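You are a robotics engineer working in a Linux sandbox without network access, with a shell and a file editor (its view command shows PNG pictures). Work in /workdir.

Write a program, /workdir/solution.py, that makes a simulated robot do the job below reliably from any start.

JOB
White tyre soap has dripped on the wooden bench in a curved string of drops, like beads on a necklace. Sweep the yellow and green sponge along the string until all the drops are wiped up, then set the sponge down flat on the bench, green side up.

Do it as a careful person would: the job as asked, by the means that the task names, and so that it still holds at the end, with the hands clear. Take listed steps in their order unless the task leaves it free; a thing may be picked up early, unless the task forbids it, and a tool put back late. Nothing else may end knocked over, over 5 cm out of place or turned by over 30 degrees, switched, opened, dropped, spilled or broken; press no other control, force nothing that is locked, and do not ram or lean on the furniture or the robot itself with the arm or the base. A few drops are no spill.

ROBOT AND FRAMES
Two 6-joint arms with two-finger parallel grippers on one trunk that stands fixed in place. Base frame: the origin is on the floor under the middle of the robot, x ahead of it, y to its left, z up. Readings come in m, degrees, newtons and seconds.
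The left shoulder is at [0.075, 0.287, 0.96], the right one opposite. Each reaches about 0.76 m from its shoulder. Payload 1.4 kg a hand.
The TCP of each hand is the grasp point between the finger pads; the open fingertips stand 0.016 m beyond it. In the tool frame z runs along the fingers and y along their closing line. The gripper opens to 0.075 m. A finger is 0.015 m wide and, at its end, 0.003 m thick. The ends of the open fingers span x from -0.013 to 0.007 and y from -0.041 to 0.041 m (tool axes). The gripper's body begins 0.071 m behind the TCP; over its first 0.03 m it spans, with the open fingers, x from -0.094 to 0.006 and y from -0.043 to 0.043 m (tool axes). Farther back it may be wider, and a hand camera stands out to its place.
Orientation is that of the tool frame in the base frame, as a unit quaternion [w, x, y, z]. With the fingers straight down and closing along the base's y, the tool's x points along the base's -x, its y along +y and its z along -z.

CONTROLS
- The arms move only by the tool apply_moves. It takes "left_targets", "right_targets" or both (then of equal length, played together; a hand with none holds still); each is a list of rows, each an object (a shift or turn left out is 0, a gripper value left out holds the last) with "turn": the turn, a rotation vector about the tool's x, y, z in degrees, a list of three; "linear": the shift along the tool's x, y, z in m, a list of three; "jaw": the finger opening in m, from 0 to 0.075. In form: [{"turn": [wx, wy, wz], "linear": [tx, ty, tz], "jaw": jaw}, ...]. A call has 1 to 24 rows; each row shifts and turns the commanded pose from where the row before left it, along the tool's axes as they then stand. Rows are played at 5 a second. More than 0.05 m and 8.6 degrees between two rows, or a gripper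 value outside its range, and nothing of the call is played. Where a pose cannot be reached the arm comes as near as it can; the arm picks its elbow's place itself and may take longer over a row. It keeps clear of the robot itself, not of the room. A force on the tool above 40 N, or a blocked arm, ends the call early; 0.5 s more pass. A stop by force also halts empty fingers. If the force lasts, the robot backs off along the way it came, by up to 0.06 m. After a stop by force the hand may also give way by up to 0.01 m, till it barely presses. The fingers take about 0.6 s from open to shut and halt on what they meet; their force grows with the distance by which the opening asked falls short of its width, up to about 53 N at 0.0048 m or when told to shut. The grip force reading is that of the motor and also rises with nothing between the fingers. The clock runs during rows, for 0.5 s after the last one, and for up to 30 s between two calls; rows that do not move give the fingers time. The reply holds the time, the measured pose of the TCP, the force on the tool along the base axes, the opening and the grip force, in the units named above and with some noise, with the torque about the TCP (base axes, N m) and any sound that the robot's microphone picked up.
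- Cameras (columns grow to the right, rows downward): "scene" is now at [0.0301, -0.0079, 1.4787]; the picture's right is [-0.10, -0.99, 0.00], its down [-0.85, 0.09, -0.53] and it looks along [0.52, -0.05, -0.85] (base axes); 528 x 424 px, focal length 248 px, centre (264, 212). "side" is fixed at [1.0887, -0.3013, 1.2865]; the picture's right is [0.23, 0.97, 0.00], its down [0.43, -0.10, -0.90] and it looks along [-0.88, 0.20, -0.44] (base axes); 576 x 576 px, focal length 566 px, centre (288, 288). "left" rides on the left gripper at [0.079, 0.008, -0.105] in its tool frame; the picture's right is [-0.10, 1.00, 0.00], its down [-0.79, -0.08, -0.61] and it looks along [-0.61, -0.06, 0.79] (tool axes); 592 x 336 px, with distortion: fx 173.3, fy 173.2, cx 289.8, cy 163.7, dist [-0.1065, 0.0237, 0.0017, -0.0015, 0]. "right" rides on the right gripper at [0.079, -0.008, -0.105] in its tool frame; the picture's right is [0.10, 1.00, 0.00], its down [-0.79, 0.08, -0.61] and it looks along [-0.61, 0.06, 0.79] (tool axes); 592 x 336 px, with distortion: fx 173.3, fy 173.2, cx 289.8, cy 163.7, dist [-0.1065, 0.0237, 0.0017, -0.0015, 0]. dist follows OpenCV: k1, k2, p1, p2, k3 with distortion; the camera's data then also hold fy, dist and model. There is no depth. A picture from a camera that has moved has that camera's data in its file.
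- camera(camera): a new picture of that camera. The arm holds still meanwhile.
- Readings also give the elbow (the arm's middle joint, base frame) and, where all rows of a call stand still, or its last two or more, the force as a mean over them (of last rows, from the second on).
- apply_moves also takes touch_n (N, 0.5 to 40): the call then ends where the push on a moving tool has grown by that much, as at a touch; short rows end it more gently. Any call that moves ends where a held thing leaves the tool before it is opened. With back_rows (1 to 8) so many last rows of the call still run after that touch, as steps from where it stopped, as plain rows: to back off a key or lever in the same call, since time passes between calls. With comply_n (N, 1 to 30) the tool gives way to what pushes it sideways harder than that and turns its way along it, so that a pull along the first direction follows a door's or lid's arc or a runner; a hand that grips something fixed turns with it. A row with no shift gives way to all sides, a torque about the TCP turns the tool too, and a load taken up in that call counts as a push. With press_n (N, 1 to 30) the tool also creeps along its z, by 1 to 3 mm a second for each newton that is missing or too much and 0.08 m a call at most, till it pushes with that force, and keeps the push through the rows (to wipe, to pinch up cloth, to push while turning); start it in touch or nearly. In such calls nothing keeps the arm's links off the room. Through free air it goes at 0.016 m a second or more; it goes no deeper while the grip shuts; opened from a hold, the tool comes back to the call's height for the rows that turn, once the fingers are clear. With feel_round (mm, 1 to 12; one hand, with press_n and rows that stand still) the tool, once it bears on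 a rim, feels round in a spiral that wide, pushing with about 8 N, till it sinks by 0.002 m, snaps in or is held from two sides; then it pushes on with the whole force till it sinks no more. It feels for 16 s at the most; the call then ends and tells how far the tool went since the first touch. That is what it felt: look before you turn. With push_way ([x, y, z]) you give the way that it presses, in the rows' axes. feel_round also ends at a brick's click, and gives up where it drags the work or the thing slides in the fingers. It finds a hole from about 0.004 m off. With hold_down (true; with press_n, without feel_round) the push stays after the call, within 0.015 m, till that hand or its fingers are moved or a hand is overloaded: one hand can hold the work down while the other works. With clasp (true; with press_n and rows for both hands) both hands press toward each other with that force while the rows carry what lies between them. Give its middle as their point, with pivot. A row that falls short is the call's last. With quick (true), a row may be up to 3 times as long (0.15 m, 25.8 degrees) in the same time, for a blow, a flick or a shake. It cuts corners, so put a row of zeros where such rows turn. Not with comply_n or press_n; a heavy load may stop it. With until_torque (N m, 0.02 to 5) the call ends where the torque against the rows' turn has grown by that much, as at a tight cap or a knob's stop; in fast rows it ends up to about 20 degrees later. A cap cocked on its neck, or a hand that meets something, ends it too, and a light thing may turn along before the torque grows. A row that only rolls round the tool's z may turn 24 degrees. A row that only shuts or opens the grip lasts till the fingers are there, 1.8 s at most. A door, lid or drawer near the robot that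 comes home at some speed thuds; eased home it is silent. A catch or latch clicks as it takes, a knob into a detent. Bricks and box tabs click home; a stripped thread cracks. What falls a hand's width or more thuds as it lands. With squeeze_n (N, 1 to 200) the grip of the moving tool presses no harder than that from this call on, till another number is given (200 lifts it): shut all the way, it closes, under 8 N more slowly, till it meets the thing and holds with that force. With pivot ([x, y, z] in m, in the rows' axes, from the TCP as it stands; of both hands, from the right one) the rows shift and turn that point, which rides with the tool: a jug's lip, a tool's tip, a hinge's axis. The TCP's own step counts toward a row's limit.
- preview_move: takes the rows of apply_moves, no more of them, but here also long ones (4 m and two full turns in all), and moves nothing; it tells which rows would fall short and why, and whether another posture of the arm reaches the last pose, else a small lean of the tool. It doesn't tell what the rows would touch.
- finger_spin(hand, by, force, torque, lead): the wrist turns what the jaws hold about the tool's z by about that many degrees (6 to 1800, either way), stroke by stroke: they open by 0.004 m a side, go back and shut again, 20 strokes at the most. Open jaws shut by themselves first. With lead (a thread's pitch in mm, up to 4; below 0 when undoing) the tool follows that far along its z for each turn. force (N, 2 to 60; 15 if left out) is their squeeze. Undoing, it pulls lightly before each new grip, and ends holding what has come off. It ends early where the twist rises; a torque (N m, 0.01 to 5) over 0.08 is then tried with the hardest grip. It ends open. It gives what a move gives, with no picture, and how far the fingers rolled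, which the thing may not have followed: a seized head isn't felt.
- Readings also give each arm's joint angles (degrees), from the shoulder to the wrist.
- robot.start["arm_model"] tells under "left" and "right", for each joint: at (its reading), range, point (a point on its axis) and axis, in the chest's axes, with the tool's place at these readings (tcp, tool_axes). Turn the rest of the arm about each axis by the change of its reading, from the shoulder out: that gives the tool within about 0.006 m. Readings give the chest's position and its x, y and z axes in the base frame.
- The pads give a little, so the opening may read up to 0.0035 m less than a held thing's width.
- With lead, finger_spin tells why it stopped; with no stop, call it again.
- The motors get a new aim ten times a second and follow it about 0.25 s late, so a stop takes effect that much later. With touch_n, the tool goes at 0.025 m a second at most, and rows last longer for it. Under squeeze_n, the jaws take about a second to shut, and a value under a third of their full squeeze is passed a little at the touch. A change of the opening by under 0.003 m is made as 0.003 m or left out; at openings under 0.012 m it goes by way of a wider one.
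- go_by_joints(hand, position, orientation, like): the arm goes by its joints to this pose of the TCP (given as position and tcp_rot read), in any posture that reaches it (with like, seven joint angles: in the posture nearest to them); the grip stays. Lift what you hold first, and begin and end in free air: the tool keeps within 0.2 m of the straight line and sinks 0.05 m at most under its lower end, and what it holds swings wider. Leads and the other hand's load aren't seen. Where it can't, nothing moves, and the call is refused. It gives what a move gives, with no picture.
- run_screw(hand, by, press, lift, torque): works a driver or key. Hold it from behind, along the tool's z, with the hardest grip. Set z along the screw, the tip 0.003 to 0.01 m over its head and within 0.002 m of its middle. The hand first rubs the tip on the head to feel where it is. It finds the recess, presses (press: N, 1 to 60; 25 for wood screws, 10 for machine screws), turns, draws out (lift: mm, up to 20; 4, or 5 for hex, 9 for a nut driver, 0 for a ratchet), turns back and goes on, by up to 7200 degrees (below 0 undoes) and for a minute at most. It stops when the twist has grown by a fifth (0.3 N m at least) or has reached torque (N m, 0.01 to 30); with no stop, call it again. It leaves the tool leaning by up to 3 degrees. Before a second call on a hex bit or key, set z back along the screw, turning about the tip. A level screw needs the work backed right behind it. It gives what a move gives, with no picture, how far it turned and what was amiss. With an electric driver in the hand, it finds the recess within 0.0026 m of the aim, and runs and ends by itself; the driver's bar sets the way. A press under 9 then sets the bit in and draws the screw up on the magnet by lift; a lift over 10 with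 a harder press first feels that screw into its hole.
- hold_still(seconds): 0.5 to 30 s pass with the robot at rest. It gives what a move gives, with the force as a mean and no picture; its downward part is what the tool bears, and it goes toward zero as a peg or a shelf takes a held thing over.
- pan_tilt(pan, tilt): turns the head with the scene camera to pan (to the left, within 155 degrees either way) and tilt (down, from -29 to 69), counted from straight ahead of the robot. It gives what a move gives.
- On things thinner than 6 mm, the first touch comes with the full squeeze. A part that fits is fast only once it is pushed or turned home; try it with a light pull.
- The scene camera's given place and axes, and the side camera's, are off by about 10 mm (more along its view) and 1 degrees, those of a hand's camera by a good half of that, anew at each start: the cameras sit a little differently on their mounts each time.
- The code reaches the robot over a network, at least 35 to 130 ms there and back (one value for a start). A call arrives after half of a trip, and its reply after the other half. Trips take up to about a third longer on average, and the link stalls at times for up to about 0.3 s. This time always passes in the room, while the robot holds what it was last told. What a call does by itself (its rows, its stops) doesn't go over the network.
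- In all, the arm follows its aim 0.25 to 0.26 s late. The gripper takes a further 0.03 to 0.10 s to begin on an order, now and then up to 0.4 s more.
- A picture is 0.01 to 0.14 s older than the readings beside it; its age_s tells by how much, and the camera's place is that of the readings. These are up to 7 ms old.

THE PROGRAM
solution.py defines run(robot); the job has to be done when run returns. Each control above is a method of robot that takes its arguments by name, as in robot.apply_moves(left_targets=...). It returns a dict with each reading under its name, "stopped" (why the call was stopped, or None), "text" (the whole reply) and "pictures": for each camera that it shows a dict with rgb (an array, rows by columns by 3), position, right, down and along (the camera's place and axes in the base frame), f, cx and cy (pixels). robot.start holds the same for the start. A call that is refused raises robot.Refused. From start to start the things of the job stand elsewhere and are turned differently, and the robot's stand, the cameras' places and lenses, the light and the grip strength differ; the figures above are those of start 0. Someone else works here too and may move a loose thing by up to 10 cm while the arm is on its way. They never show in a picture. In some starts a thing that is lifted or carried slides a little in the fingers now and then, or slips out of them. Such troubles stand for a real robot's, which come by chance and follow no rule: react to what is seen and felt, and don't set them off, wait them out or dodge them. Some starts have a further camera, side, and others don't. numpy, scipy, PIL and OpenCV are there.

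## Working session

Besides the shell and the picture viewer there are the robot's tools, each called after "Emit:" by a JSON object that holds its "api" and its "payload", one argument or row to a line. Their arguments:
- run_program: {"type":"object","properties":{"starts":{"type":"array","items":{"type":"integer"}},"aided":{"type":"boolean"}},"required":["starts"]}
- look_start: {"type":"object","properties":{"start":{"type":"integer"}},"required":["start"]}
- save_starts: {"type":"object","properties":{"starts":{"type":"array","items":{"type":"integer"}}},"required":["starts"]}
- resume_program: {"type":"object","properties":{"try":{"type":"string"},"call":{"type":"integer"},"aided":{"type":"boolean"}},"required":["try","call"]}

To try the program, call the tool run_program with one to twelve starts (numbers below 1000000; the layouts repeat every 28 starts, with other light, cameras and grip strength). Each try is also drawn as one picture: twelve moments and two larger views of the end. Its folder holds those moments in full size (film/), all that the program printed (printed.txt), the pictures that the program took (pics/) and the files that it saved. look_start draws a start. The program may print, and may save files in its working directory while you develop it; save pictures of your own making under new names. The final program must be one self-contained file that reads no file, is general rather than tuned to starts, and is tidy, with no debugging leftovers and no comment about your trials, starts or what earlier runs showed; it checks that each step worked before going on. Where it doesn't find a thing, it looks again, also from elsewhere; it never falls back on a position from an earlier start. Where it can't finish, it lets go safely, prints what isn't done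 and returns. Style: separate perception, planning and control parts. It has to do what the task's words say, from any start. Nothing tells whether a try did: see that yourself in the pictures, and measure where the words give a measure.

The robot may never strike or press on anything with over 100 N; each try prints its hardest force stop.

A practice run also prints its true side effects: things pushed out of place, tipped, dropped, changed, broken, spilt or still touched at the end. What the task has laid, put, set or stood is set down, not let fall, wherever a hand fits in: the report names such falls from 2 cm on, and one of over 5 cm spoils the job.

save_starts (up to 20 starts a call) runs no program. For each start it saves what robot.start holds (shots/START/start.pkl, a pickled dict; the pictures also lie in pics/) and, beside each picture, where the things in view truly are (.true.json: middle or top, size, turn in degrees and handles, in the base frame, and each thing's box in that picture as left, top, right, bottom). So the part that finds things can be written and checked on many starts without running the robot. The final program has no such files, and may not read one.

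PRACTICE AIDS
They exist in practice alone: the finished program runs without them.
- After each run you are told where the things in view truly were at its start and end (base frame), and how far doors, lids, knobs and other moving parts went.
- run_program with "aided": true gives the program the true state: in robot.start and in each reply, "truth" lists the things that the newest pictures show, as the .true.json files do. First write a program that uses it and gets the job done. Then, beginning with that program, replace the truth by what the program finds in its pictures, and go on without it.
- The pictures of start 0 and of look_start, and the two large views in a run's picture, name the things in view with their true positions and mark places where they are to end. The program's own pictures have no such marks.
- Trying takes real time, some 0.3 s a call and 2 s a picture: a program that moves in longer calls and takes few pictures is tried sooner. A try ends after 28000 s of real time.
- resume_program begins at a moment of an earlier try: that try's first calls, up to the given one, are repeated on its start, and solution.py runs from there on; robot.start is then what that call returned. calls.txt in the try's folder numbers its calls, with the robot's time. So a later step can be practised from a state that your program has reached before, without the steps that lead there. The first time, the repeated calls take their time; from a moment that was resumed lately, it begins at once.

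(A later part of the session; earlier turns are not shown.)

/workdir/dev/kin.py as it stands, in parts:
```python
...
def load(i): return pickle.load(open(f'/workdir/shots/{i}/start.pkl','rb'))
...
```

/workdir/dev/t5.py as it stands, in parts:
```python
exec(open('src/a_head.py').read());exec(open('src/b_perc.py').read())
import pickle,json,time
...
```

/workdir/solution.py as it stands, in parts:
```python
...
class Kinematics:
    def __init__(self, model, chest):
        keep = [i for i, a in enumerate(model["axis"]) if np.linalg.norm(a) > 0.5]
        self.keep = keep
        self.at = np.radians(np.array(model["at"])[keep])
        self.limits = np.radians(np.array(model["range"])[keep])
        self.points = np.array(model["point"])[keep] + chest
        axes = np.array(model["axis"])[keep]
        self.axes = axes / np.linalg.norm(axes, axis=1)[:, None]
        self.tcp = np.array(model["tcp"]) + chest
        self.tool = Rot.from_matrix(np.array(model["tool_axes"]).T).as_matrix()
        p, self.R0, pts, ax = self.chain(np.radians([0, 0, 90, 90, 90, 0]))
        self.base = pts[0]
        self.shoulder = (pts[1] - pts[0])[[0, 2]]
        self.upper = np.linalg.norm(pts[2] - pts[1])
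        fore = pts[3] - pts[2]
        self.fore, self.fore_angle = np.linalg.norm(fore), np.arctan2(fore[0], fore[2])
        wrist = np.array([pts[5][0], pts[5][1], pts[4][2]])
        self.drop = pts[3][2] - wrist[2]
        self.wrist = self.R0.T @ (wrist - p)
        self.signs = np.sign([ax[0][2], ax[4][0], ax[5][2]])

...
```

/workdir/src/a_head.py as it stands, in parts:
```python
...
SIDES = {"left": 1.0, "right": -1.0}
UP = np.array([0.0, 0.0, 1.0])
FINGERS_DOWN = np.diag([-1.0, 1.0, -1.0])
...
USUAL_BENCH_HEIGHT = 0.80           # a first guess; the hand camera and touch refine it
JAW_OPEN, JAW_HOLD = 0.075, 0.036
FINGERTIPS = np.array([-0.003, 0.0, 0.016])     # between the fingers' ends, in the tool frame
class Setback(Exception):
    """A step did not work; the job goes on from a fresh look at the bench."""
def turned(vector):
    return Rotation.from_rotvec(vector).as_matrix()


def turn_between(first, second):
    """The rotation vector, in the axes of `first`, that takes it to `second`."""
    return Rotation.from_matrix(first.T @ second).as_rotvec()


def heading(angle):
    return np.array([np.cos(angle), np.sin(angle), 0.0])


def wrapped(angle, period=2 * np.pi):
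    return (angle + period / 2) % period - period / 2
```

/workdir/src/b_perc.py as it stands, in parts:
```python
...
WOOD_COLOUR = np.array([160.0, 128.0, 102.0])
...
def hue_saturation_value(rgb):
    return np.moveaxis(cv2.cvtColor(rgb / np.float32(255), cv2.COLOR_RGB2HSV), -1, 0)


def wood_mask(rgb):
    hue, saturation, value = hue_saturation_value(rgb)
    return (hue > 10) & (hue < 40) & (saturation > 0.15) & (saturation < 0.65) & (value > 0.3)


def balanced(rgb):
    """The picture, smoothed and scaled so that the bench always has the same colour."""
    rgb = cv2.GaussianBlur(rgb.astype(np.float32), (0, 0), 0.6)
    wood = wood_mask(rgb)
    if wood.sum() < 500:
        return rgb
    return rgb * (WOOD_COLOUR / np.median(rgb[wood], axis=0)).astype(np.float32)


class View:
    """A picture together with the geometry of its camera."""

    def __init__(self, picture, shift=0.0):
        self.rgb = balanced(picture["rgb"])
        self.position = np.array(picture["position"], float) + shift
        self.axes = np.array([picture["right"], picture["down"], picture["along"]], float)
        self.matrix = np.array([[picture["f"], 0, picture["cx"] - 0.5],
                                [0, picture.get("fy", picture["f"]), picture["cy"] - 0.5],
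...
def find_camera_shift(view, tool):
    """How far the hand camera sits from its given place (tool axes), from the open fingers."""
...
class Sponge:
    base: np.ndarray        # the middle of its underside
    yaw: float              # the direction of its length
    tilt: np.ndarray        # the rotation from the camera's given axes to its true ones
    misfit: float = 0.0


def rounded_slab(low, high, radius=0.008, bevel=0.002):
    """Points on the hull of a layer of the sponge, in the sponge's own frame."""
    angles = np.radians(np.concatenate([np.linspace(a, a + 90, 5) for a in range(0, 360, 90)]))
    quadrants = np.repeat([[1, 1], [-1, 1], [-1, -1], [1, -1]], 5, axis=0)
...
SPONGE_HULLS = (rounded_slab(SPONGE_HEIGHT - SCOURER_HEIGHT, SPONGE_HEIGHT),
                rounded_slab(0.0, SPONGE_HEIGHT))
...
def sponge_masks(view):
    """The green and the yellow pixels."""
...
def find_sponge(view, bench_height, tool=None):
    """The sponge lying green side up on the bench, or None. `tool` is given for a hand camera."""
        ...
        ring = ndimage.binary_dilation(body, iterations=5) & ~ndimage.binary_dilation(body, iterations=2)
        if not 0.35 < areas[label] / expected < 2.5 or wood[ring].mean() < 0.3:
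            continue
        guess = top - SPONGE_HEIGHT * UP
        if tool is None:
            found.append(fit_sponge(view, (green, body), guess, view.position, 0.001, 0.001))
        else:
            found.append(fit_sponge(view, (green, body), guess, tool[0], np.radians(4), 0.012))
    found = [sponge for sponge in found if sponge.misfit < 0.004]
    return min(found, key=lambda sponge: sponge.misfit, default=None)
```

View /workdir/dev/m.png

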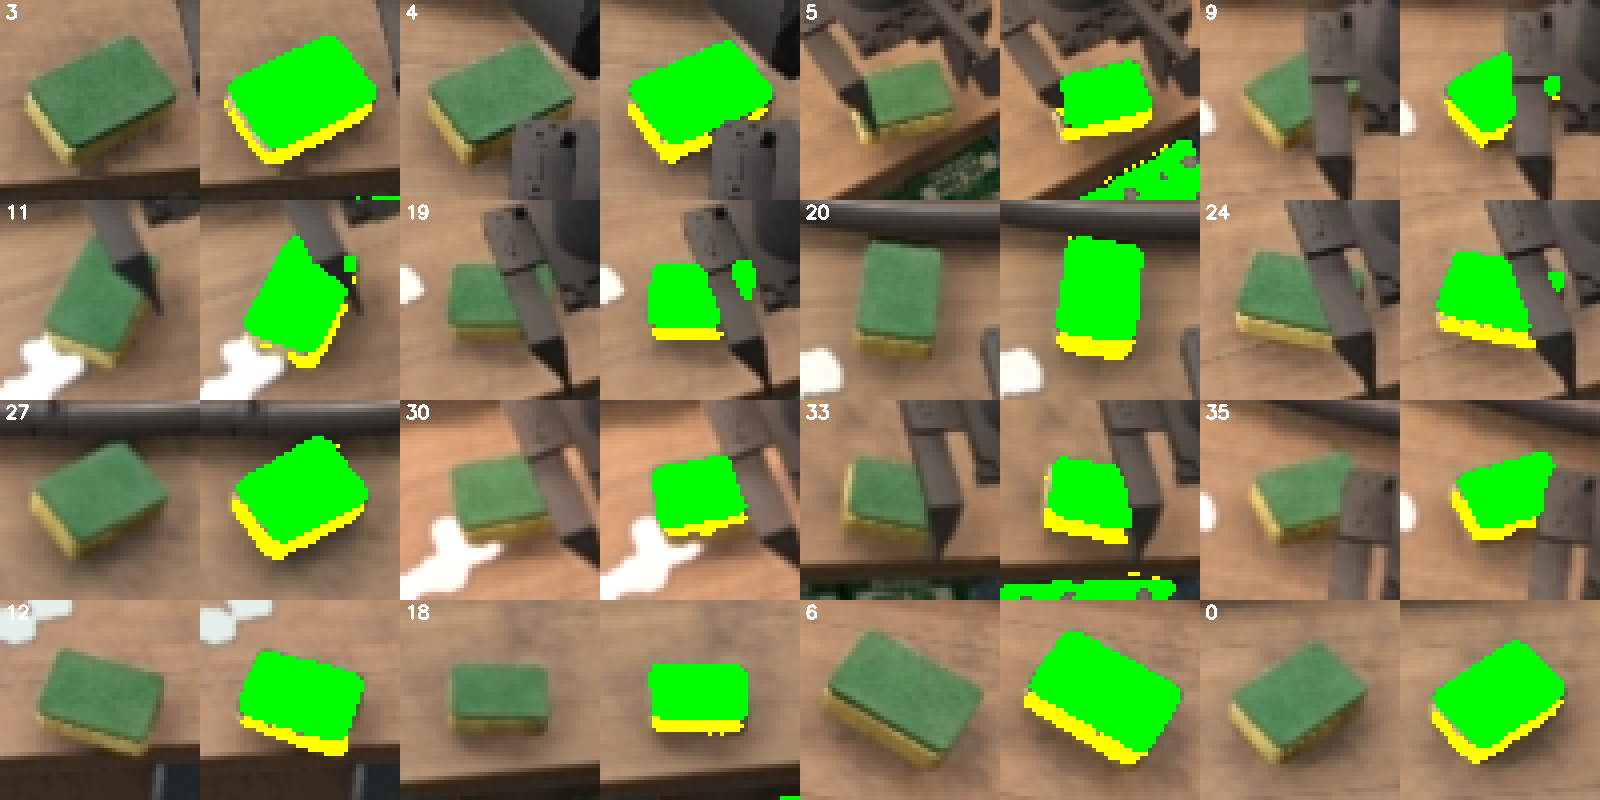

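```bash
cd /workdir; python3 - <<'E'
s=open('src/b_perc.py').read()
s=s.replace("found = [sponge for sponge in found if sponge.misfit < 0.004]","found = [sponge for sponge in found if sponge.misfit < (0.008 if tool is None else 0.003)]")
s+='''class BenchMap:
    """The bench from above, as the head camera sees it: what is free, and where soap lies."""

    CELL = 0.003
    ORIGIN = np.array([0.15, -0.66])
    SHAPE = (250, 440)

    def __init__(self, view, height):
        self.cells = self.ORIGIN + self.CELL * np.moveaxis(np.indices(self.SHAPE), 0, -1)
        pixels = view.pixels(np.dstack([self.cells, np.full(self.SHAPE, height)])).astype(np.float32)

        def from_above(image):
            return cv2.remap(image.astype(np.float32), pixels, None, cv2.INTER_LINEAR)

        self.rgb = from_above(view.rgb)
        wood = wood_mask(self.rgb) & (self.rgb[..., 0] > 0.58 * WOOD_COLOUR[0])
        wood = largest(ndimage.binary_opening(wood, iterations=2))
        greens, yellows = sponge_masks(view)
        sponge = ndimage.binary_dilation(from_above(greens | yellows) > 0.5, iterations=3)
        self.soap = self._soap(wood | sponge)
        free = wood | ndimage.binary_dilation(self.soap, iterations=3)
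        free |= sponge & ndimage.binary_dilation(wood, iterations=18) & (np.cumsum(wood, axis=0) > 0)
        self.free = largest(ndimage.binary_closing(free, iterations=2))
        obstacles = ~self.free & (np.cumsum(self.free, axis=0) > 0)
        self._room = self.CELL * ndimage.distance_transform_edt(self.free)
        self._clearance = self.CELL * ndimage.distance_transform_edt(~obstacles)

    def _soap(self, surroundings):
        """White patches that lie in the open on the wood."""
        saturation = hue_saturation_value(self.rgb)[1]
        white = (self.rgb[..., 2] > 1.55 * WOOD_COLOUR[2]) & (saturation < 0.25)
        labels, count = ndimage.label(white)
        soap = np.zeros(self.SHAPE, bool)
        for label in 1 + np.flatnonzero(np.bincount(labels.ravel())[1:] >= 6):
            patch = labels == label
            ring = ndimage.binary_dilation(patch, iterations=7) & ~ndimage.binary_dilation(white, iterations=3)
            if ring.any() and surroundings[ring].mean() > 0.85:
                soap |= patch
        return soap

    def string(self):
        """The largest group of drops that lie close together."""
        if not self.soap.any():
            return self.soap
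        groups, _ = ndimage.label(self.CELL * ndimage.distance_transform_edt(~self.soap) < 0.03)
        return self.soap & (groups == np.bincount(groups[self.soap]).argmax())

    def _read(self, field, points):
        index = (np.atleast_2d(points)[:, :2] - self.ORIGIN) / self.CELL
        return ndimage.map_coordinates(field, index.T, order=1, mode="nearest")

    def room(self, points):
        """The distance from each point to the bench's edge or to anything standing on it."""
        return self._read(self._room, points)

    def clearance(self, points):
        """The distance from each point to anything standing on the bench."""
        return self._read(self._clearance, points)


def largest(mask):
    labels, count = ndimage.label(mask)
    return labels == np.bincount(labels[mask]).argmax() if count else mask


'''
open('src/b_perc.py','w').write(s)
E
cat > dev/t6.py <<'E'
exec(open('src/a_head.py').read());exec(open('src/b_perc.py').read())
import pickle,json,time
ims=[]
P=[pickle.load(open('runs/003_start0/log.pkl','rb'))[8][2]['pictures']['scene']]
L=pickle.load(open('runs/005_start17/log.pkl','rb')); P+=[L[4][2]['pictures']['scene'],L[-1][2]['pictures']['scene']]
P+=[pickle.load(open(f'shots/{i}/start.pkl','rb'))['pictures']['scene'] for i in (3,11,30)]
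for p in P:
    t=time.time();m=BenchMap(View(p),0.8);print(time.time()-t)
    a=np.clip(m.rgb[...,::-1],0,255).astype(np.uint8);b=a.copy();b[m.free]=b[m.free]//2+np.uint8([0,100,0]);b[m.soap]=(255,0,255);b[m.string()]=(0,0,255)
    ims.append(np.hstack([a[::-1,::-1],b[::-1,::-1]]))
cv2.imwrite('dev/m.png',np.vstack([np.hstack(ims[j:j+2]) for j in range(0,6,2)]))
E
python3 dev/t6.py
```

```text
0.08322715759277344
0.09367227554321289
0.08847689628601074
0.05718994140625
0.06949114799499512
0.05140185356140137
```

View /workdir/dev/m.png

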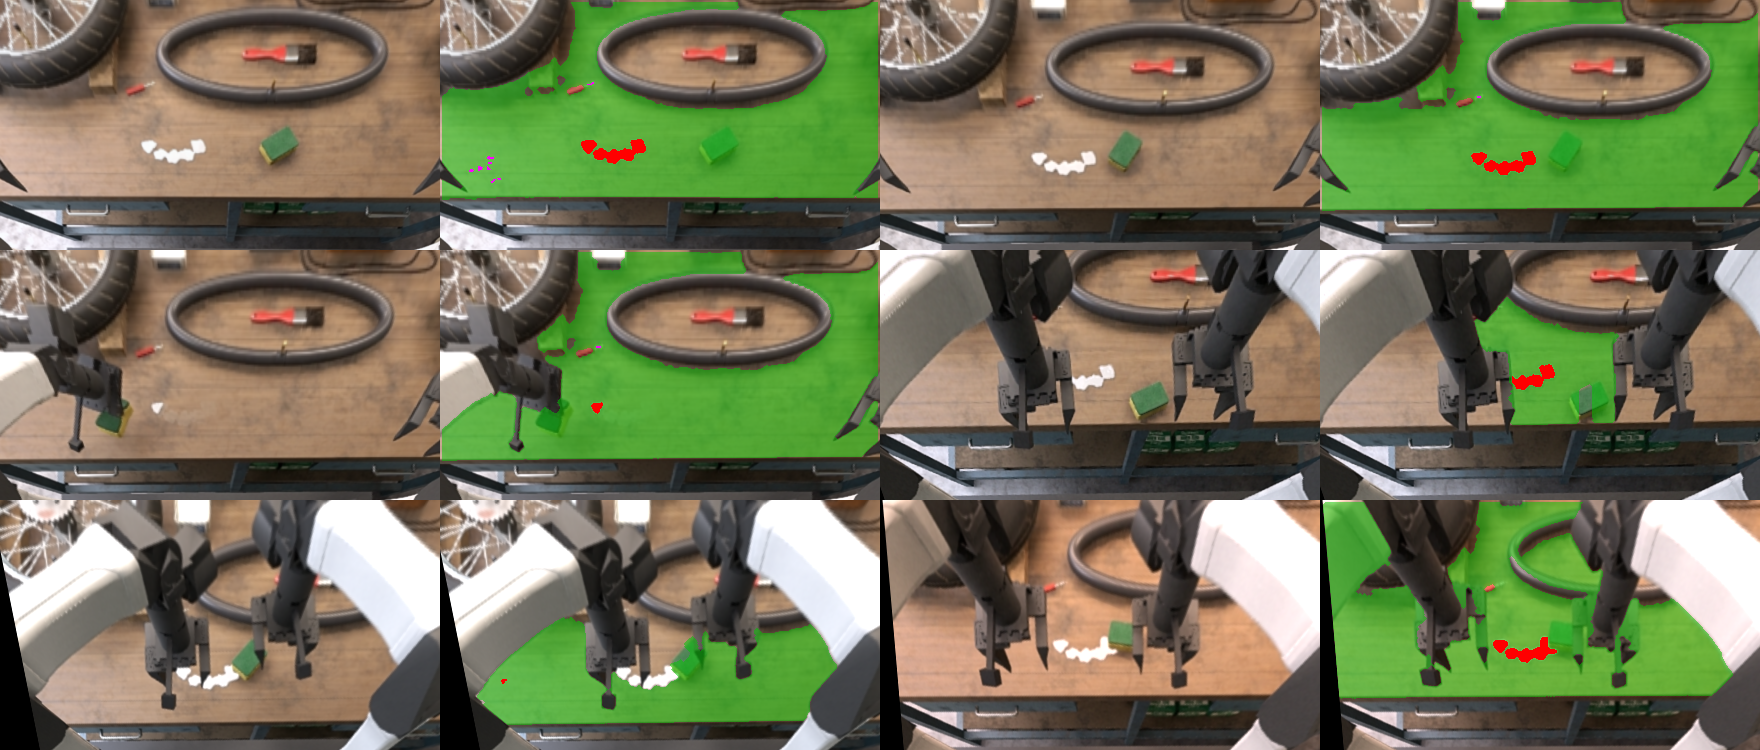

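```bash
cd /workdir; python3 - <<'E'
s=open('src/b_perc.py').read()
a=s.index('def balanced(rgb):');b=s.index('class View:')
s=s[:a]+'''def balanced(rgb):
    """The picture, smoothed and scaled so that the bench always has the same colour."""
    rgb = cv2.GaussianBlur(rgb.astype(np.float32), (0, 0), 0.6)
    for _ in range(3):
        wood = wood_mask(rgb) & (rgb[..., 2] < 0.75 * rgb[..., 0])
        if wood.sum() < 500:
            break
        bright = wood & (rgb[..., 0] > 0.75 * np.percentile(rgb[wood][:, 0], 70))
        rgb = rgb * (WOOD_COLOUR / np.median(rgb[bright], axis=0)).astype(np.float32)
    return rgb


'''+s[b:]
s=s.replace('''    misfit: float = 0.0

''','''    misfit: float = 0.0

    def hull(self):
        return SPONGE_HULLS[1] @ turned(UP * self.yaw).T + self.base

''')
a=s.index('class BenchMap:');b=s.index('    def string(self):')
s=s[:a]+'''class BenchMap:
    """The bench from above, as the head camera sees it: what is free, and where soap lies."""

    CELL = 0.003
    ORIGIN = np.array([0.15, -0.66])
    SHAPE = (250, 440)

    def __init__(self, view, height, sponge=None):
        self.cells = self.ORIGIN + self.CELL * np.moveaxis(np.indices(self.SHAPE), 0, -1)
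        pixels = view.pixels(np.dstack([self.cells, np.full(self.SHAPE, height)])).astype(np.float32)
        self.rgb = cv2.remap(view.rgb, pixels, None, cv2.INTER_LINEAR)
        covered = np.zeros(view.rgb.shape[:2], np.float32)
        if sponge is not None:
            outline = cv2.convexHull(np.round(view.pixels(sponge.hull())).astype(np.int32))
            cv2.fillConvexPoly(covered, outline, 1.0)
        self.covered = ndimage.binary_dilation(cv2.remap(covered, pixels, None, cv2.INTER_LINEAR) > 0.5,
                                               iterations=5)
        wood = wood_mask(self.rgb) & (self.rgb[..., 0] > 0.58 * WOOD_COLOUR[0])
        self.wood = largest(ndimage.binary_opening(wood, iterations=2))
        self.soap = self._soap()
        free = self.wood | self.covered | ndimage.binary_dilation(self.soap, iterations=3)
        self.free = largest(ndimage.binary_closing(free, iterations=2))
        obstacles = ~self.free & (np.cumsum(self.free, axis=0) > 0)
        self._room = self.CELL * ndimage.distance_transform_edt(self.free)
        self._clearance = self.CELL * ndimage.distance_transform_edt(~obstacles)

    def wood_colour(self, where, span):
        """The colour of the wood round each cell, taken from the cells in `where`."""
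        weight = ndimage.gaussian_filter(where.astype(np.float32), span / self.CELL)
        total = ndimage.gaussian_filter(self.rgb * where[..., None], (span / self.CELL,) * 2 + (0,))
        return (total + 1e-4 * WOOD_COLOUR) / (weight[..., None] + 1e-4)

    def _soap(self):
        """White patches that lie in the open on the wood."""
        saturation = hue_saturation_value(self.rgb)[1]
        white = (self.rgb[..., 2] > 1.45 * self.wood_colour(self.wood, 0.04)[..., 2]) & (saturation < 0.25)
        labels, _ = ndimage.label(white)
        rims = ndimage.binary_dilation(white, iterations=3)
        soap = np.zeros(self.SHAPE, bool)
        for label in 1 + np.flatnonzero(np.bincount(labels.ravel())[1:] >= 6):
            patch = labels == label
            ring = ndimage.binary_dilation(patch, iterations=8) & ~rims
            if ring.any() and (self.wood | self.covered)[ring].mean() > 0.85:
                soap |= patch
        return soap

'''+s[b:]
open('src/b_perc.py','w').write(s)
E
cat > src/c_plan.py <<'E'
# ------------------------------------------------------------------------------- planning

TIP_HEIGHT = 0.010          # of the fingertips over the bench while they hold the sponge
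CARRY_HEIGHT = 0.025
NEAR_LOOK, FAR_LOOK = 0.040, 0.085      # how far over the grasp the hand stops to look
OVERRUN = 0.045             # how far a sweep runs past the string's ends
PITCHES = np.radians(np.arange(-15, 41, 5))
LEANS = np.radians([0, 5, -5, 10, -10, 15, -15, 20, -20, 25, -25])
LOW_HAND_POINTS = np.array([[0.0, -0.041, 0.016], [0.0, 0.041, 0.016], [0.095, 0.0, -0.095],
                            [-0.094, -0.043, -0.071], [-0.094, 0.043, -0.071]])


class Kinematics:
    """One arm's joint angles for a pose and back, from the model that the robot gives."""

    def __init__(self, model, chest):
        real = [i for i, axis in enumerate(model["axis"]) if np.linalg.norm(axis) > 0.5]
        self.at = np.radians(model["at"])[real]
        self.limits = np.radians(model["range"])[real]
        self.points = np.array(model["point"])[real] + chest
        self.axes = np.array([np.array(model["axis"][i]) / np.linalg.norm(model["axis"][i]) for i in real])
        self.tcp = np.array(model["tcp"]) + chest
        self.tool = Rotation.from_matrix(np.array(model["tool_axes"]).T).as_matrix()
        self.tilt = np.eye(3)       # from the tool's read orientation to its true one

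        tcp, self.square, points, axes = self._chain(np.radians([0, 0, 90, 90, 90, 0]))
        wrist = np.array([points[5][0], points[5][1], points[4][2]])
        forearm = points[3] - points[2]
        self.base, self.shoulder = points[0], points[1] - points[0]
        self.upper, self.fore = np.linalg.norm(points[2] - points[1]), np.linalg.norm(forearm)
        self.straight = np.arctan2(forearm[2], forearm[0])
        self.drop, self.wrist = points[3][2] - wrist[2], self.square.T @ (wrist - tcp)
        self.signs = np.sign([axes[0][2], axes[4][0], axes[5][2]])
        self.limits[2, 0] = self.straight + np.radians(14)

    def _chain(self, joints):
        rotation, shift, points, axes = np.eye(3), np.zeros(3), [], []
        for point, axis, angle in zip(self.points, self.axes, joints - self.at):
            points.append(rotation @ point + shift)
            axes.append(rotation @ axis)
            step = turned(axis * angle)
            shift, rotation = shift + rotation @ (point - step @ point), rotation @ step
        return rotation @ self.tcp + shift, rotation @ self.tool, points, axes

    def pose(self, joints):
        position, rotation = self._chain(joints)[:2]
        return position, self.tilt @ rotation

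    def joints(self, pose):
        """The joint angles for a pose; beyond the reach, those of the outstretched arm."""
        rotation = self.tilt.T @ pose[1]
        wrist = pose[0] + rotation @ self.wrist - self.base
        yaw = np.arctan2(wrist[1], wrist[0])
        cos, sin = np.cos(yaw), np.sin(yaw)
        hand = np.array([[cos, sin, 0], [-sin, cos, 0], [0, 0, 1]]) @ rotation @ self.square.T
        pitch, roll = np.arctan2(hand[0, 2], hand[2, 2]), np.arctan2(hand[1, 0], hand[1, 1])
        swing = np.arcsin(np.clip(-hand[1, 2], -1, 1))
        out = np.hypot(wrist[0], wrist[1]) + self.drop * np.sin(pitch) - self.shoulder[0]
        up = wrist[2] + self.drop * np.cos(pitch) - self.shoulder[2]
        cosine = (out ** 2 + up ** 2 - self.upper ** 2 - self.fore ** 2) / (2 * self.upper * self.fore)
        bend = np.arccos(np.clip(cosine, -1, 1))
        lift = np.arctan2(out, up) - np.arctan2(self.fore * np.sin(bend), self.upper + self.fore * np.cos(bend))
        elbow = bend + self.straight
        return np.array([self.signs[0] * yaw, lift, elbow, np.pi + pitch - lift - elbow,
                         np.pi / 2 + self.signs[1] * swing, self.signs[2] * roll])

    def slack(self, *poses):
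        """The least distance of any joint from its limit over these poses, in degrees."""
        joints = np.array([self.joints(pose) for pose in poses])
        return np.degrees(np.minimum(joints - self.limits[:, 0], self.limits[:, 1] - joints).min())

    def outward(self, point):
        """The level direction from the arm's base to a point."""
        return heading(np.arctan2(point[1] - self.base[1], point[0] - self.base[0]))


def attitude(yaw, pitch, lean=0.0):
    """Fingers down, pitched toward `yaw`, and leant sideways."""
    return Rotation.from_euler("ZXY", [yaw, lean, -pitch]).as_matrix() @ FINGERS_DOWN


@dataclass
class Hold:
    """How a hand holds the sponge across its width."""

    side: str
    yaw: float
    pitch: float
    lean: float = 0.0

    def pose(self, base, rise=0.0):
        """The tool's pose with the sponge's underside `rise` over `base`."""
        rotation = attitude(self.yaw, self.pitch, self.lean)
        height = max(TIP_HEIGHT, 0.003 + JAW_OPEN / 2 * abs(np.sin(self.lean)))
        return base + (height + rise) * UP - rotation @ FINGERTIPS, rotation


def far_look(arm, hold, base):
    return hold.pose(base - 0.04 * arm.outward(base), FAR_LOOK)


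def shortfall(value, wanted):
    return max(0.0, wanted - value)


class SoapString:
    """The centre line of the drops, run out a little at both ends."""

    def __init__(self, points, height):
        middle = points.mean(axis=0)
        along = np.linalg.svd(points - middle, full_matrices=False)[2][0]
        if len(points) < 150:
            along = np.array([0.0, 1.0])
        along = along * np.sign(along[1] or 1.0)
        across = np.array([along[1], -along[0]])
        s, t = (points - middle) @ along, (points - middle) @ across
        curve = np.polyfit(s, t, 3 if np.ptp(s) > 0.1 else 0)
        inset = min(0.015, np.ptp(s) / 2)
        first, last = s.min() + inset, s.max() - inset

        def line(stations):
            offsets = np.polyval(curve, np.clip(stations, first, last))
            flat = middle + np.outer(stations, along) + np.outer(offsets, across)
            return np.column_stack([flat, np.full(len(flat), height)])

        self.points, self.across = points, np.append(across, 0.0)
        self.core = line(np.linspace(first, last, 4))
        self.path = line(np.linspace(first - OVERRUN, last + OVERRUN, 13))

    def distance(self, points):
        """From each point to the nearest soap."""
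        gaps = np.atleast_2d(points)[:, None, :2] - self.points[None, ::5]
        return np.linalg.norm(gaps, axis=2).min(axis=1)


class Planner:
    """Chooses holds and places. Its plans come with a cost; the lowest is taken."""

    def __init__(self, arms, bench, string, offset):
        self.arms, self.bench, self.string = arms, bench, string
        self.offset = offset        # from the head camera's places to the arms'
        self.sweeps = {(side, pitch): self.sweep(side, pitch) for side in arms for pitch in PITCHES}

    def sweep(self, side, pitch):
        """(cost, hold) for sweeping the string at that pitch, the sponge lying across it; or None."""
        arm, plans = self.arms[side], []
        square = np.arctan2(self.string.across[1], self.string.across[0])
        for skew in np.arange(-50, 51, 10):
            hold = Hold(side, square + np.radians(skew), pitch)
            slack = arm.slack(*[hold.pose(base + self.offset, 0.01) for base in self.string.core])
            if slack > 2:
                plans.append(((skew / 30) ** 2 + (shortfall(slack, 25) / 12) ** 2
                              + ((np.degrees(pitch) - 18) / 12) ** 2, hold))
        return cheapest(plans)

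    def _crowding(self, pose):
        """A cost for low parts of the hand that come near other things."""
        points = pose[0] + LOW_HAND_POINTS @ pose[1].T
        low = points[points[:, 2] < self.string.core[0, 2] + 0.085]
        return sum((shortfall(gap, 0.02) / 0.02) ** 2 for gap in self.bench.clearance(low - self.offset))

    def grasp_cost(self, hold, base, least_slack=3.0):
        """The cost of taking the sponge at `base` with that hold, or None out of reach."""
        arm, pose = self.arms[hold.side], hold.pose(base)
        slack = arm.slack(pose, hold.pose(base, NEAR_LOOK), far_look(arm, hold, base))
        if slack < least_slack:
            return None
        return (shortfall(slack, 15) / 8) ** 2 + (np.degrees(hold.lean) / 5) ** 2 + self._crowding(pose)

    def _grasps(self, sponge, leans):
        for side in self.arms:
            for yaw in (sponge.yaw, sponge.yaw + np.pi):
                for pitch in PITCHES:
                    for lean in leans:
                        hold = Hold(side, yaw, pitch, lean)
                        cost = self.grasp_cost(hold, sponge.base)
                        if cost is not None:
                            yield cost, hold

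    def grasp(self, sponge):
        """(hold, sweeping hold). The latter is None if the sponge has to be laid elsewhere first."""
        best_sweep = cheapest(self.sweeps.values())
        if best_sweep is None:
            raise Setback("neither arm reaches the whole string of drops")
        direct = cheapest((cost + sweep[0], hold, sweep[1]) for cost, hold in self._grasps(sponge, [0.0])
                          for sweep in [self.sweeps[hold.side, hold.pitch]] if sweep)
        if direct and direct[0] < best_sweep[0] + 5:
            return direct[1:]
        fetch = cheapest((cost + ((np.degrees(hold.pitch) - 15) / 20) ** 2, hold)
                         for cost, hold in self._grasps(sponge, LEANS))
        if fetch is None:
            raise Setback("the sponge is out of reach")
        return fetch[1], None

    def _places(self, height, room):
        """Places with that much bare wood round them, in the arms' frame."""
        cells = self.bench.cells[::5, ::5].reshape(-1, 2)
        cells = cells[(self.bench.room(cells) > room) & (cells[:, 0] < self.string.points[:, 0].max() + 0.06)]
        return np.column_stack([cells, np.full(len(cells), height)]) + self.offset

    def handover(self, hold, start):
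        """(base, hold) at which to lay the sponge down, so that it can be taken for the sweep."""
        taker = cheapest(self.sweeps.values())[1]
        places = self._places(start[2] - self.offset[2], 0.065)
        gaps = self.string.distance(places - self.offset)
        plans = []
        for base in places[(gaps > 0.07) & (gaps < 0.12)]:
            outward = self.arms[taker.side].outward(base)
            for skew in (0, -25, 25):
                yaw = np.arctan2(outward[1], outward[0]) + np.radians(skew)
                taking = self.grasp_cost(replace(taker, yaw=yaw), base)
                if taking is None:
                    continue
                for giver in (replace(hold, yaw=yaw, lean=0.0), replace(hold, yaw=yaw + np.pi, lean=0.0)):
                    giving = self.grasp_cost(giver, base)
                    if giving is not None:
                        plans.append((2 * taking + giving + 4 * np.linalg.norm(base - start), base, giver))
        plan = cheapest(plans)
        if plan is None:
            raise Setback("no free place that both grasps reach")
        return plan[1:]

    def resting_place(self, hold, height):
        """(base, hold) on the arm's own side of the string, where it leaves the string in view."""
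        sign, arm = SIDES[hold.side], self.arms[hold.side]
        end = max(self.string.core + self.offset, key=lambda point: sign * point[1])
        places = self._places(height - self.offset[2], 0.07)
        plans = []
        for base in places[np.abs(sign * (places[:, 1] - end[1]) - 0.19) < 0.06]:
            outward = arm.outward(base)
            resting = replace(hold, yaw=np.arctan2(outward[1], outward[0]))
            cost = self.grasp_cost(resting, base)
            if cost is not None:
                plans.append((cost + 10 * np.linalg.norm(base - end - [-0.02, 0.19 * sign, 0.0]), base, resting))
        plan = cheapest(plans)
        if plan is None:
            raise Setback("no free place to set the sponge down")
        return plan[1:]


def cheapest(plans):
    return min((plan for plan in plans if plan is not None), key=lambda plan: plan[0], default=None)


def within_reach(arm, hold, base, rise=0.0):
    """The hold's pose at `base`, drawn in toward the arm as far as the joints need."""
    for pull in np.arange(0.0, 0.15, 0.004):
        pose = hold.pose(base - pull * arm.outward(base), rise)
        if arm.slack(pose) > 1:
            return pose
    raise Setback("a place on the way is out of reach")


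def carry_path(arm, first, last, start, goal):
    """Poses that take the sponge, level and low, from one hold and place to another."""
    rolls = [arm.joints(hold.pose(base))[5] * arm.signs[2] + np.arctan2(*arm.outward(base)[1::-1])
             for hold, base in ((first, start), (last, goal))]
    turn = wrapped(last.yaw - first.yaw - (rolls[1] - rolls[0])) + rolls[1] - rolls[0]
    count = 2 + int(max(np.linalg.norm(goal - start) / 0.03, abs(turn) / 0.12))
    return [within_reach(arm, replace(first, yaw=first.yaw + share * turn,
                                      lean=first.lean + share * (last.lean - first.lean)),
                         start + share * (goal - start), CARRY_HEIGHT)
            for share in np.linspace(0, 1, count)]


E
cat > src/d_ctrl.py <<'E'
# -------------------------------------------------------------------------------- control

MAX_ROWS = 24
PRESS_DEPTH = 0.018         # how far the aim lies under the bench in a sweep; the soft arm makes it a push
LANES = (0.0, 0.0, 0.018, 0.018, -0.018, -0.018)


class Link:
    """The robot and its newest readings."""

    def __init__(self, robot):
        self.robot, self.readings = robot, dict(robot.start)

    def call(self, control, **arguments):
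        try:
            reply = getattr(self.robot, control)(**arguments)
        except self.robot.Refused as refusal:
            raise Setback(f"{control} was refused: {refusal}") from refusal
        self.readings.update(reply)
        return reply

    def picture(self, camera):
        return self.call("camera", camera=camera)["pictures"][camera]


class Arm:
    """One arm. It keeps track of the pose that the motors aim at, which the soft joints trail."""

    def __init__(self, link, side):
        self.link, self.side = link, side
        self.model = Kinematics(link.readings["arm_model"][side], np.array(link.readings["chest position"]))
        self.aim = self.reading
        self.camera_shift = None

    @property
    def reading(self):
        w, x, y, z = self.link.readings[f"{self.side}_tcp_rot"]
        return np.array(self.link.readings[f"{self.side}_position"]), Rotation.from_quat([x, y, z, w]).as_matrix()

    @property
    def position(self):
        return self.reading[0]

    @property
    def opening(self):
        return self.link.readings[f"{self.side}_opening"]

    @property
    def grip_force(self):
        return self.link.readings[f"{self.side}_grip_force"]

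    def view(self):
        shift = np.zeros(3) if self.camera_shift is None else self.camera_shift
        return View(self.link.picture(self.side), self.reading[1] @ shift)

    def _play(self, rows, **options):
        """Play rows; returns why they were stopped, or None."""
        for first in range(0, len(rows), MAX_ROWS):
            targets = {f"{self.side}_targets": rows[first:first + MAX_ROWS]}
            stopped = self.link.call("apply_moves", **targets, **options)["stopped"]
            if stopped:
                self.aim = self.reading
                return stopped
        return None

    def follow(self, poses, step=0.03, **options):
        """Move straight from pose to pose, `step` a row at most; returns why it was stopped, or None."""
        rows = []
        for position, rotation in poses:
            rotation = self.model.tilt.T @ rotation
            shift, turn = position - self.aim[0], turn_between(self.aim[1], rotation)
            count = 1 + int(max(np.linalg.norm(shift) / step, np.linalg.norm(turn) / np.radians(7)))
            for row in range(count):
                axes = self.aim[1] @ turned(turn * row / count)
                rows.append({"linear": (axes.T @ shift / count).tolist(),
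                             "turn": np.degrees(turn / count).tolist()})
            self.aim = position, rotation
        return self._play(rows, **options)

    def glide(self, poses, step=0.03, **options):
        """Follow poses through free air, where nothing should stop the arm."""
        stopped = self.follow(poses, step, **options)
        if stopped:
            raise Setback(stopped)
        trail = np.linalg.norm(self.position - self.aim[0])
        if trail > 0.03 or np.linalg.norm(turn_between(self.reading[1], self.aim[1])) > np.radians(5):
            self.aim = self.reading

    def travel(self, pose):
        """Go to a pose with all joints turning evenly, no lower than the way's ends."""
        first = self.model.joints((self.aim[0], self.model.tilt @ self.aim[1]))
        last = self.model.joints(pose)
        floor = min(self.aim[0][2], pose[0][2])
        count = 1 + int(max(np.abs(last - first).max() / 0.1, np.linalg.norm(pose[0] - self.aim[0]) / 0.025))
        way = [self.model.pose(first + (last - first) * n / count) for n in range(1, count)]
        self.glide([(np.maximum(position, [-9, -9, floor]), rotation) for position, rotation in way] + [pose], 0.04)

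    def settle(self, pose, tolerance=0.002, step=0.01, tries=4, **options):
        """Bring the read position to a pose nearby, against the joints' friction."""
        for _ in range(tries):
            error = pose[0] - self.position
            if np.linalg.norm(error) < tolerance:
                break
            lead = np.clip(self.aim[0] - self.position, -0.015, 0.015)
            stopped = self.follow([(pose[0] + lead, pose[1])], step, **options)
            if stopped:
                return stopped
        return None

    def set_jaw(self, opening):
        for _ in range(3):
            if not self._play([{"jaw": opening}] + [{}] * 2):
                break

    def rise(self, height):
        """Go up to that height, drawing the hand in where the arm is too short for it."""
        position, rotation = self.position, self.model.tilt @ self.aim[1]
        way = []
        for z in np.arange(position[2] + 0.02, height + 0.02, 0.02):
            position = np.array([position[0], position[1], z])
            for _ in range(10):
                if self.model.slack((position, rotation)) > 0:
                    break
                position = position - 0.004 * self.model.outward(position)
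            way.append((position, rotation))
        self.glide(way)


class Job:
    def __init__(self, robot):
        self.link = Link(robot)
        self.arms = {side: Arm(self.link, side) for side in SIDES}
        self.height = USUAL_BENCH_HEIGHT
        self.offset = np.zeros(3)
        self.bench = self.string = self.planner = None

    def park(self, arm):
        """Take a hand out of the head camera's way, to where its own camera sees the bench."""
        pose = (np.array([0.28, 0.44 * SIDES[arm.side], self.height + 0.20]), attitude(0.0, np.radians(15)))
        if np.linalg.norm(arm.position - pose[0]) > 0.03:
            arm.rise(self.height + 0.12)
            arm.travel(pose)

    def calibrate(self, arm):
        """Find the hand camera's place from the fingertips, seen against bare wood."""
        position, rotation = arm.aim[0], arm.model.tilt @ arm.aim[1]
        for shift in (0.0, 0.04, -0.04, 0.08, -0.08):
            if arm.camera_shift is not None:
                return
            if shift:
                arm.travel((position + [shift, 0.0, -0.03], rotation))
            arm.camera_shift = find_camera_shift(arm.view(), arm.reading)

    def survey(self):
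        for arm in self.arms.values():
            self.park(arm)
        self.link.call("pan_tilt", pan=0, tilt=55)
        view = View(self.link.picture("scene"))
        sponge = find_sponge(view, self.height)
        self.bench = BenchMap(view, self.height, sponge)
        self.string = SoapString(self.bench.cells[self.bench.string()], self.height)
        self.plan()
        return sponge

    def plan(self):
        models = {side: arm.model for side, arm in self.arms.items()}
        self.planner = Planner(models, self.bench, self.string, self.offset)

    def look_closely(self, arm):
        sponge = find_sponge(arm.view(), self.height + self.offset[2], arm.reading)
        if sponge is None:
            raise Setback("the hand camera does not see the sponge")
        arm.model.tilt = sponge.tilt
        return sponge

    def take(self, seen):
        """Grasp the sponge; returns its base, the hold and the hold for sweeping."""
        sponge = replace(seen, base=seen.base + self.offset)
        hold, sweep = self.planner.grasp(sponge)
        arm = self.arms[hold.side]
        self.calibrate(arm)
        arm.travel(far_look(arm.model, hold, sponge.base))
        for look in range(6):
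            before, sponge = sponge, self.look_closely(arm)
            hold = replace(hold, yaw=hold.yaw + wrapped(sponge.yaw - hold.yaw, np.pi))
            above = hold.pose(sponge.base, NEAR_LOOK)
            error = above[1].T @ (arm.position - above[0])
            if look and abs(error[1]) < 0.003 and np.linalg.norm(error) < 0.008:
                break
            arm.settle(above, step=0.02)
        self.offset = sponge.base - seen.base
        arm.settle(hold.pose(sponge.base), step=0.008)
        arm.view()
        arm.set_jaw(JAW_HOLD)
        arm.view()
        self.plan()
        return sponge.base, hold, sweep

    def carry(self, hold, start, goal_hold, goal):
        arm = self.arms[hold.side]
        arm.glide(carry_path(arm.model, hold, goal_hold, start, goal), 0.025)
        arm.view()

    def set_down(self, hold, base):
        arm = self.arms[hold.side]
        arm.settle(hold.pose(base), step=0.008)
        arm.view()
        arm.set_jaw(JAW_OPEN)
        arm.view()
        arm.rise(base[2] + 0.08)

    def sweep(self, hold, start, sweep):
        arm = self.arms[hold.side]
        path = self.string.path + self.offset
        if SIDES[hold.side] < 0:
            path = path[::-1]
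        self.carry(hold, start, sweep, path[0])
        for lane in LANES:
            arm.follow([within_reach(arm.model, sweep, base + lane * self.string.across, -PRESS_DEPTH)
                        for base in path], 0.014)
            arm.view()
            self.link.picture("side")
            self.link.picture("scene")
            path = path[::-1]
        return path[0]

    def run(self):
        for _ in range(2):
            base, hold, sweep = self.take(self.survey())
            if sweep is None:
                goal, goal_hold = self.planner.handover(hold, base)
                self.carry(hold, base, goal_hold, goal)
                self.set_down(goal_hold, goal)
                continue
            end = self.sweep(hold, base, sweep)
            goal, goal_hold = self.planner.resting_place(sweep, base[2])
            self.carry(sweep, end, goal_hold, goal)
            self.link.picture("scene")
            self.set_down(goal_hold, goal)
            self.park(self.arms[hold.side])
            self.link.picture("scene")
            self.link.picture("side")
            break


def run(robot):
    Job(robot).run()
E
cat > dev/wrap.py <<'E'


# ---- development wrapper
import pickle as _pickle
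np.set_printoptions(precision=4, suppress=True, linewidth=200)
_run = run
_LOG = []
class _Rec:
    def __init__(s, r):
        s._r = r; s.start = r.start; s.Refused = r.Refused; _LOG.append(('start', {}, r.start))
    def __getattr__(s, n):
        def f(**k):
            o = getattr(s._r, n)(**k); _LOG.append((n, k, o)); return o
        return f
_play0 = Arm._play
def _play(self, rows, **o):
    aim = self.aim
    st = _play0(self, rows, **o); r = self.link.readings; h = self.side
    print(f"[{len(_LOG)-1}] {h[0]} n={len(rows)} t={r['clock']} p={self.position} d={(1000*(self.position-aim[0])).round(0)} dr={np.degrees(aim[1]@turn_between(aim[1],self.reading[1])).round(1)} F={r[h+'_ft_force']} op={self.opening} g={self.grip_force} {st or ''}")
    return st
Arm._play = _play
def _d(x):
    if isinstance(x, Hold): return f"Hold({x.side} yaw {np.degrees(wrapped(x.yaw)):.0f} pitch {np.degrees(x.pitch):.0f} lean {np.degrees(x.lean):.0f})"
    if isinstance(x, Sponge): return f"Sponge({x.base} yaw {np.degrees(x.yaw):.1f} tilt {np.degrees(Rotation.from_matrix(x.tilt).as_rotvec()[:2]).round(1)} mis {1000*x.misfit:.2f})"
    if isinstance(x, tuple): return '(' + ', '.join(map(_d, x)) + ')'
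    return str(x)
def _trace(owner, name):
    f = owner[name] if isinstance(owner, dict) else getattr(owner, name)
    def g(*a, **k):
        try: o = f(*a, **k)
        except Setback as e:
            print(f'  >> {name} SETBACK {e}'); raise
        print(f'  >> [{len(_LOG)-1}] {name}: {_d(o)}'); return o
    owner.__setitem__(name, g) if isinstance(owner, dict) else setattr(owner, name, g)
for _n in ('find_sponge', 'find_camera_shift'): _trace(globals(), _n)
for _n in ('grasp', 'handover', 'resting_place'): _trace(Planner, _n)
def run(robot):
    try: _run(_Rec(robot))
    finally: _pickle.dump(_LOG, open('log.pkl', 'wb'))
E
cat > dev/build.sh <<'E'
#!/bin/bash
cd /workdir
cat src/a_head.py src/b_perc.py src/c_plan.py src/d_ctrl.py > solution.py
[ "$1" = final ] || cat dev/wrap.py >> solution.py
python3 -m py_compile solution.py && echo built
E
chmod +x dev/build.sh; dev/build.sh
cat > dev/t7.py <<'E'
exec(open('solution.py').read())
import pickle
for run_,h in (('005_start17','left'),('003_start0','right')):
    L=pickle.load(open(f'runs/{run_}/log.pkl','rb')); rd=None; sh=None
    def qm(q): return Rotation.from_quat([*q[1:],q[0]]).as_matrix()
    for i,(n,k,o) in enumerate(L[:21]):
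        if h+'_position' in o: rd=(np.array(o[h+'_position']),qm(o[h+'_tcp_rot']))
        if h in o['pictures']:
            x=find_camera_shift(View(o['pictures'][h]),rd)
            if sh is None: sh=x
            print(i,rd[0]); find_sponge(View(o['pictures'][h],0 if sh is None else rd[1]@sh),0.8,rd)
E
python3 dev/t7.py
```

```text
built
  >> [-1] find_camera_shift: None
0 [0.253  0.1045 1.0297]
  >> [-1] find_sponge: Sponge([ 0.4546 -0.0874  0.7984] yaw -37.4 tilt [ 0.1 -2.7] mis 2.19)
  >> [-1] find_camera_shift: None
6 [0.3472 0.201  0.9791]
  >> [-1] find_sponge: Sponge([ 0.4461 -0.0811  0.8041] yaw -33.0 tilt [ 0.8 -2.3] mis 0.51)
  >> [-1] find_camera_shift: None
8 [ 0.4441 -0.0841  0.9346]
  >> [-1] find_sponge: Sponge([ 0.4462 -0.0827  0.8146] yaw -34.0 tilt [-0.3 -2.1] mis 0.54)
  >> [-1] find_camera_shift: None
10 [ 0.4432 -0.084   0.8836]
  >> [-1] find_sponge: Sponge([ 0.4456 -0.0833  0.8127] yaw -33.6 tilt [-0.3 -1.6] mis 0.40)
  >> [-1] find_camera_shift: None
12 [ 0.4426 -0.0842  0.8571]
  >> [-1] find_sponge: Sponge([ 0.4456 -0.0829  0.8094] yaw -34.2 tilt [-0.5 -1.6] mis 0.44)
  >> [-1] find_camera_shift: None
15 [ 0.446  -0.0864  0.8393]
  >> [-1] find_sponge: Sponge([ 0.4461 -0.0826  0.8076] yaw -34.7 tilt [-0.3 -2.7] mis 0.48)
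  >> [-1] find_camera_shift: None
18 [ 0.4462 -0.0865  0.839 ]
  >> [-1] find_sponge: Sponge([ 0.4443 -0.0849  0.8075] yaw -34.5 tilt [-0.4 -3.1] mis 0.47)
  >> [-1] find_camera_shift: [-0.0108  0.0068  0.0072]
0 [ 0.2579 -0.4657  0.9864]
  >> [-1] find_sponge: None
  >> [-1] find_camera_shift: None
10 [ 0.4264 -0.2249  1.0047]
  >> [-1] find_sponge: Sponge([ 0.4603 -0.164   0.8115] yaw -58.8 tilt [-2.1  5.1] mis 0.49)
  >> [-1] find_camera_shift: [-0.0104  0.0072  0.0067]
13 [ 0.4267 -0.2243  0.9308]
  >> [-1] find_sponge: Sponge([ 0.4678 -0.1643  0.8097] yaw -58.5 tilt [-2.5  3.7] mis 0.39)
  >> [-1] find_camera_shift: None
15 [ 0.4288 -0.2254  0.8988]
  >> [-1] find_sponge: Sponge([ 0.4691 -0.1641  0.8077] yaw -58.4 tilt [-2.3  3.8] mis 0.29)
  >> [-1] find_camera_shift: [-0.0102  0.007   0.0062]
17 [ 0.429  -0.2243  0.8719]
  >> [-1] find_sponge: Sponge([ 0.4699 -0.1634  0.806 ] yaw -58.5 tilt [-2.3  3.6] mis 0.26)
```

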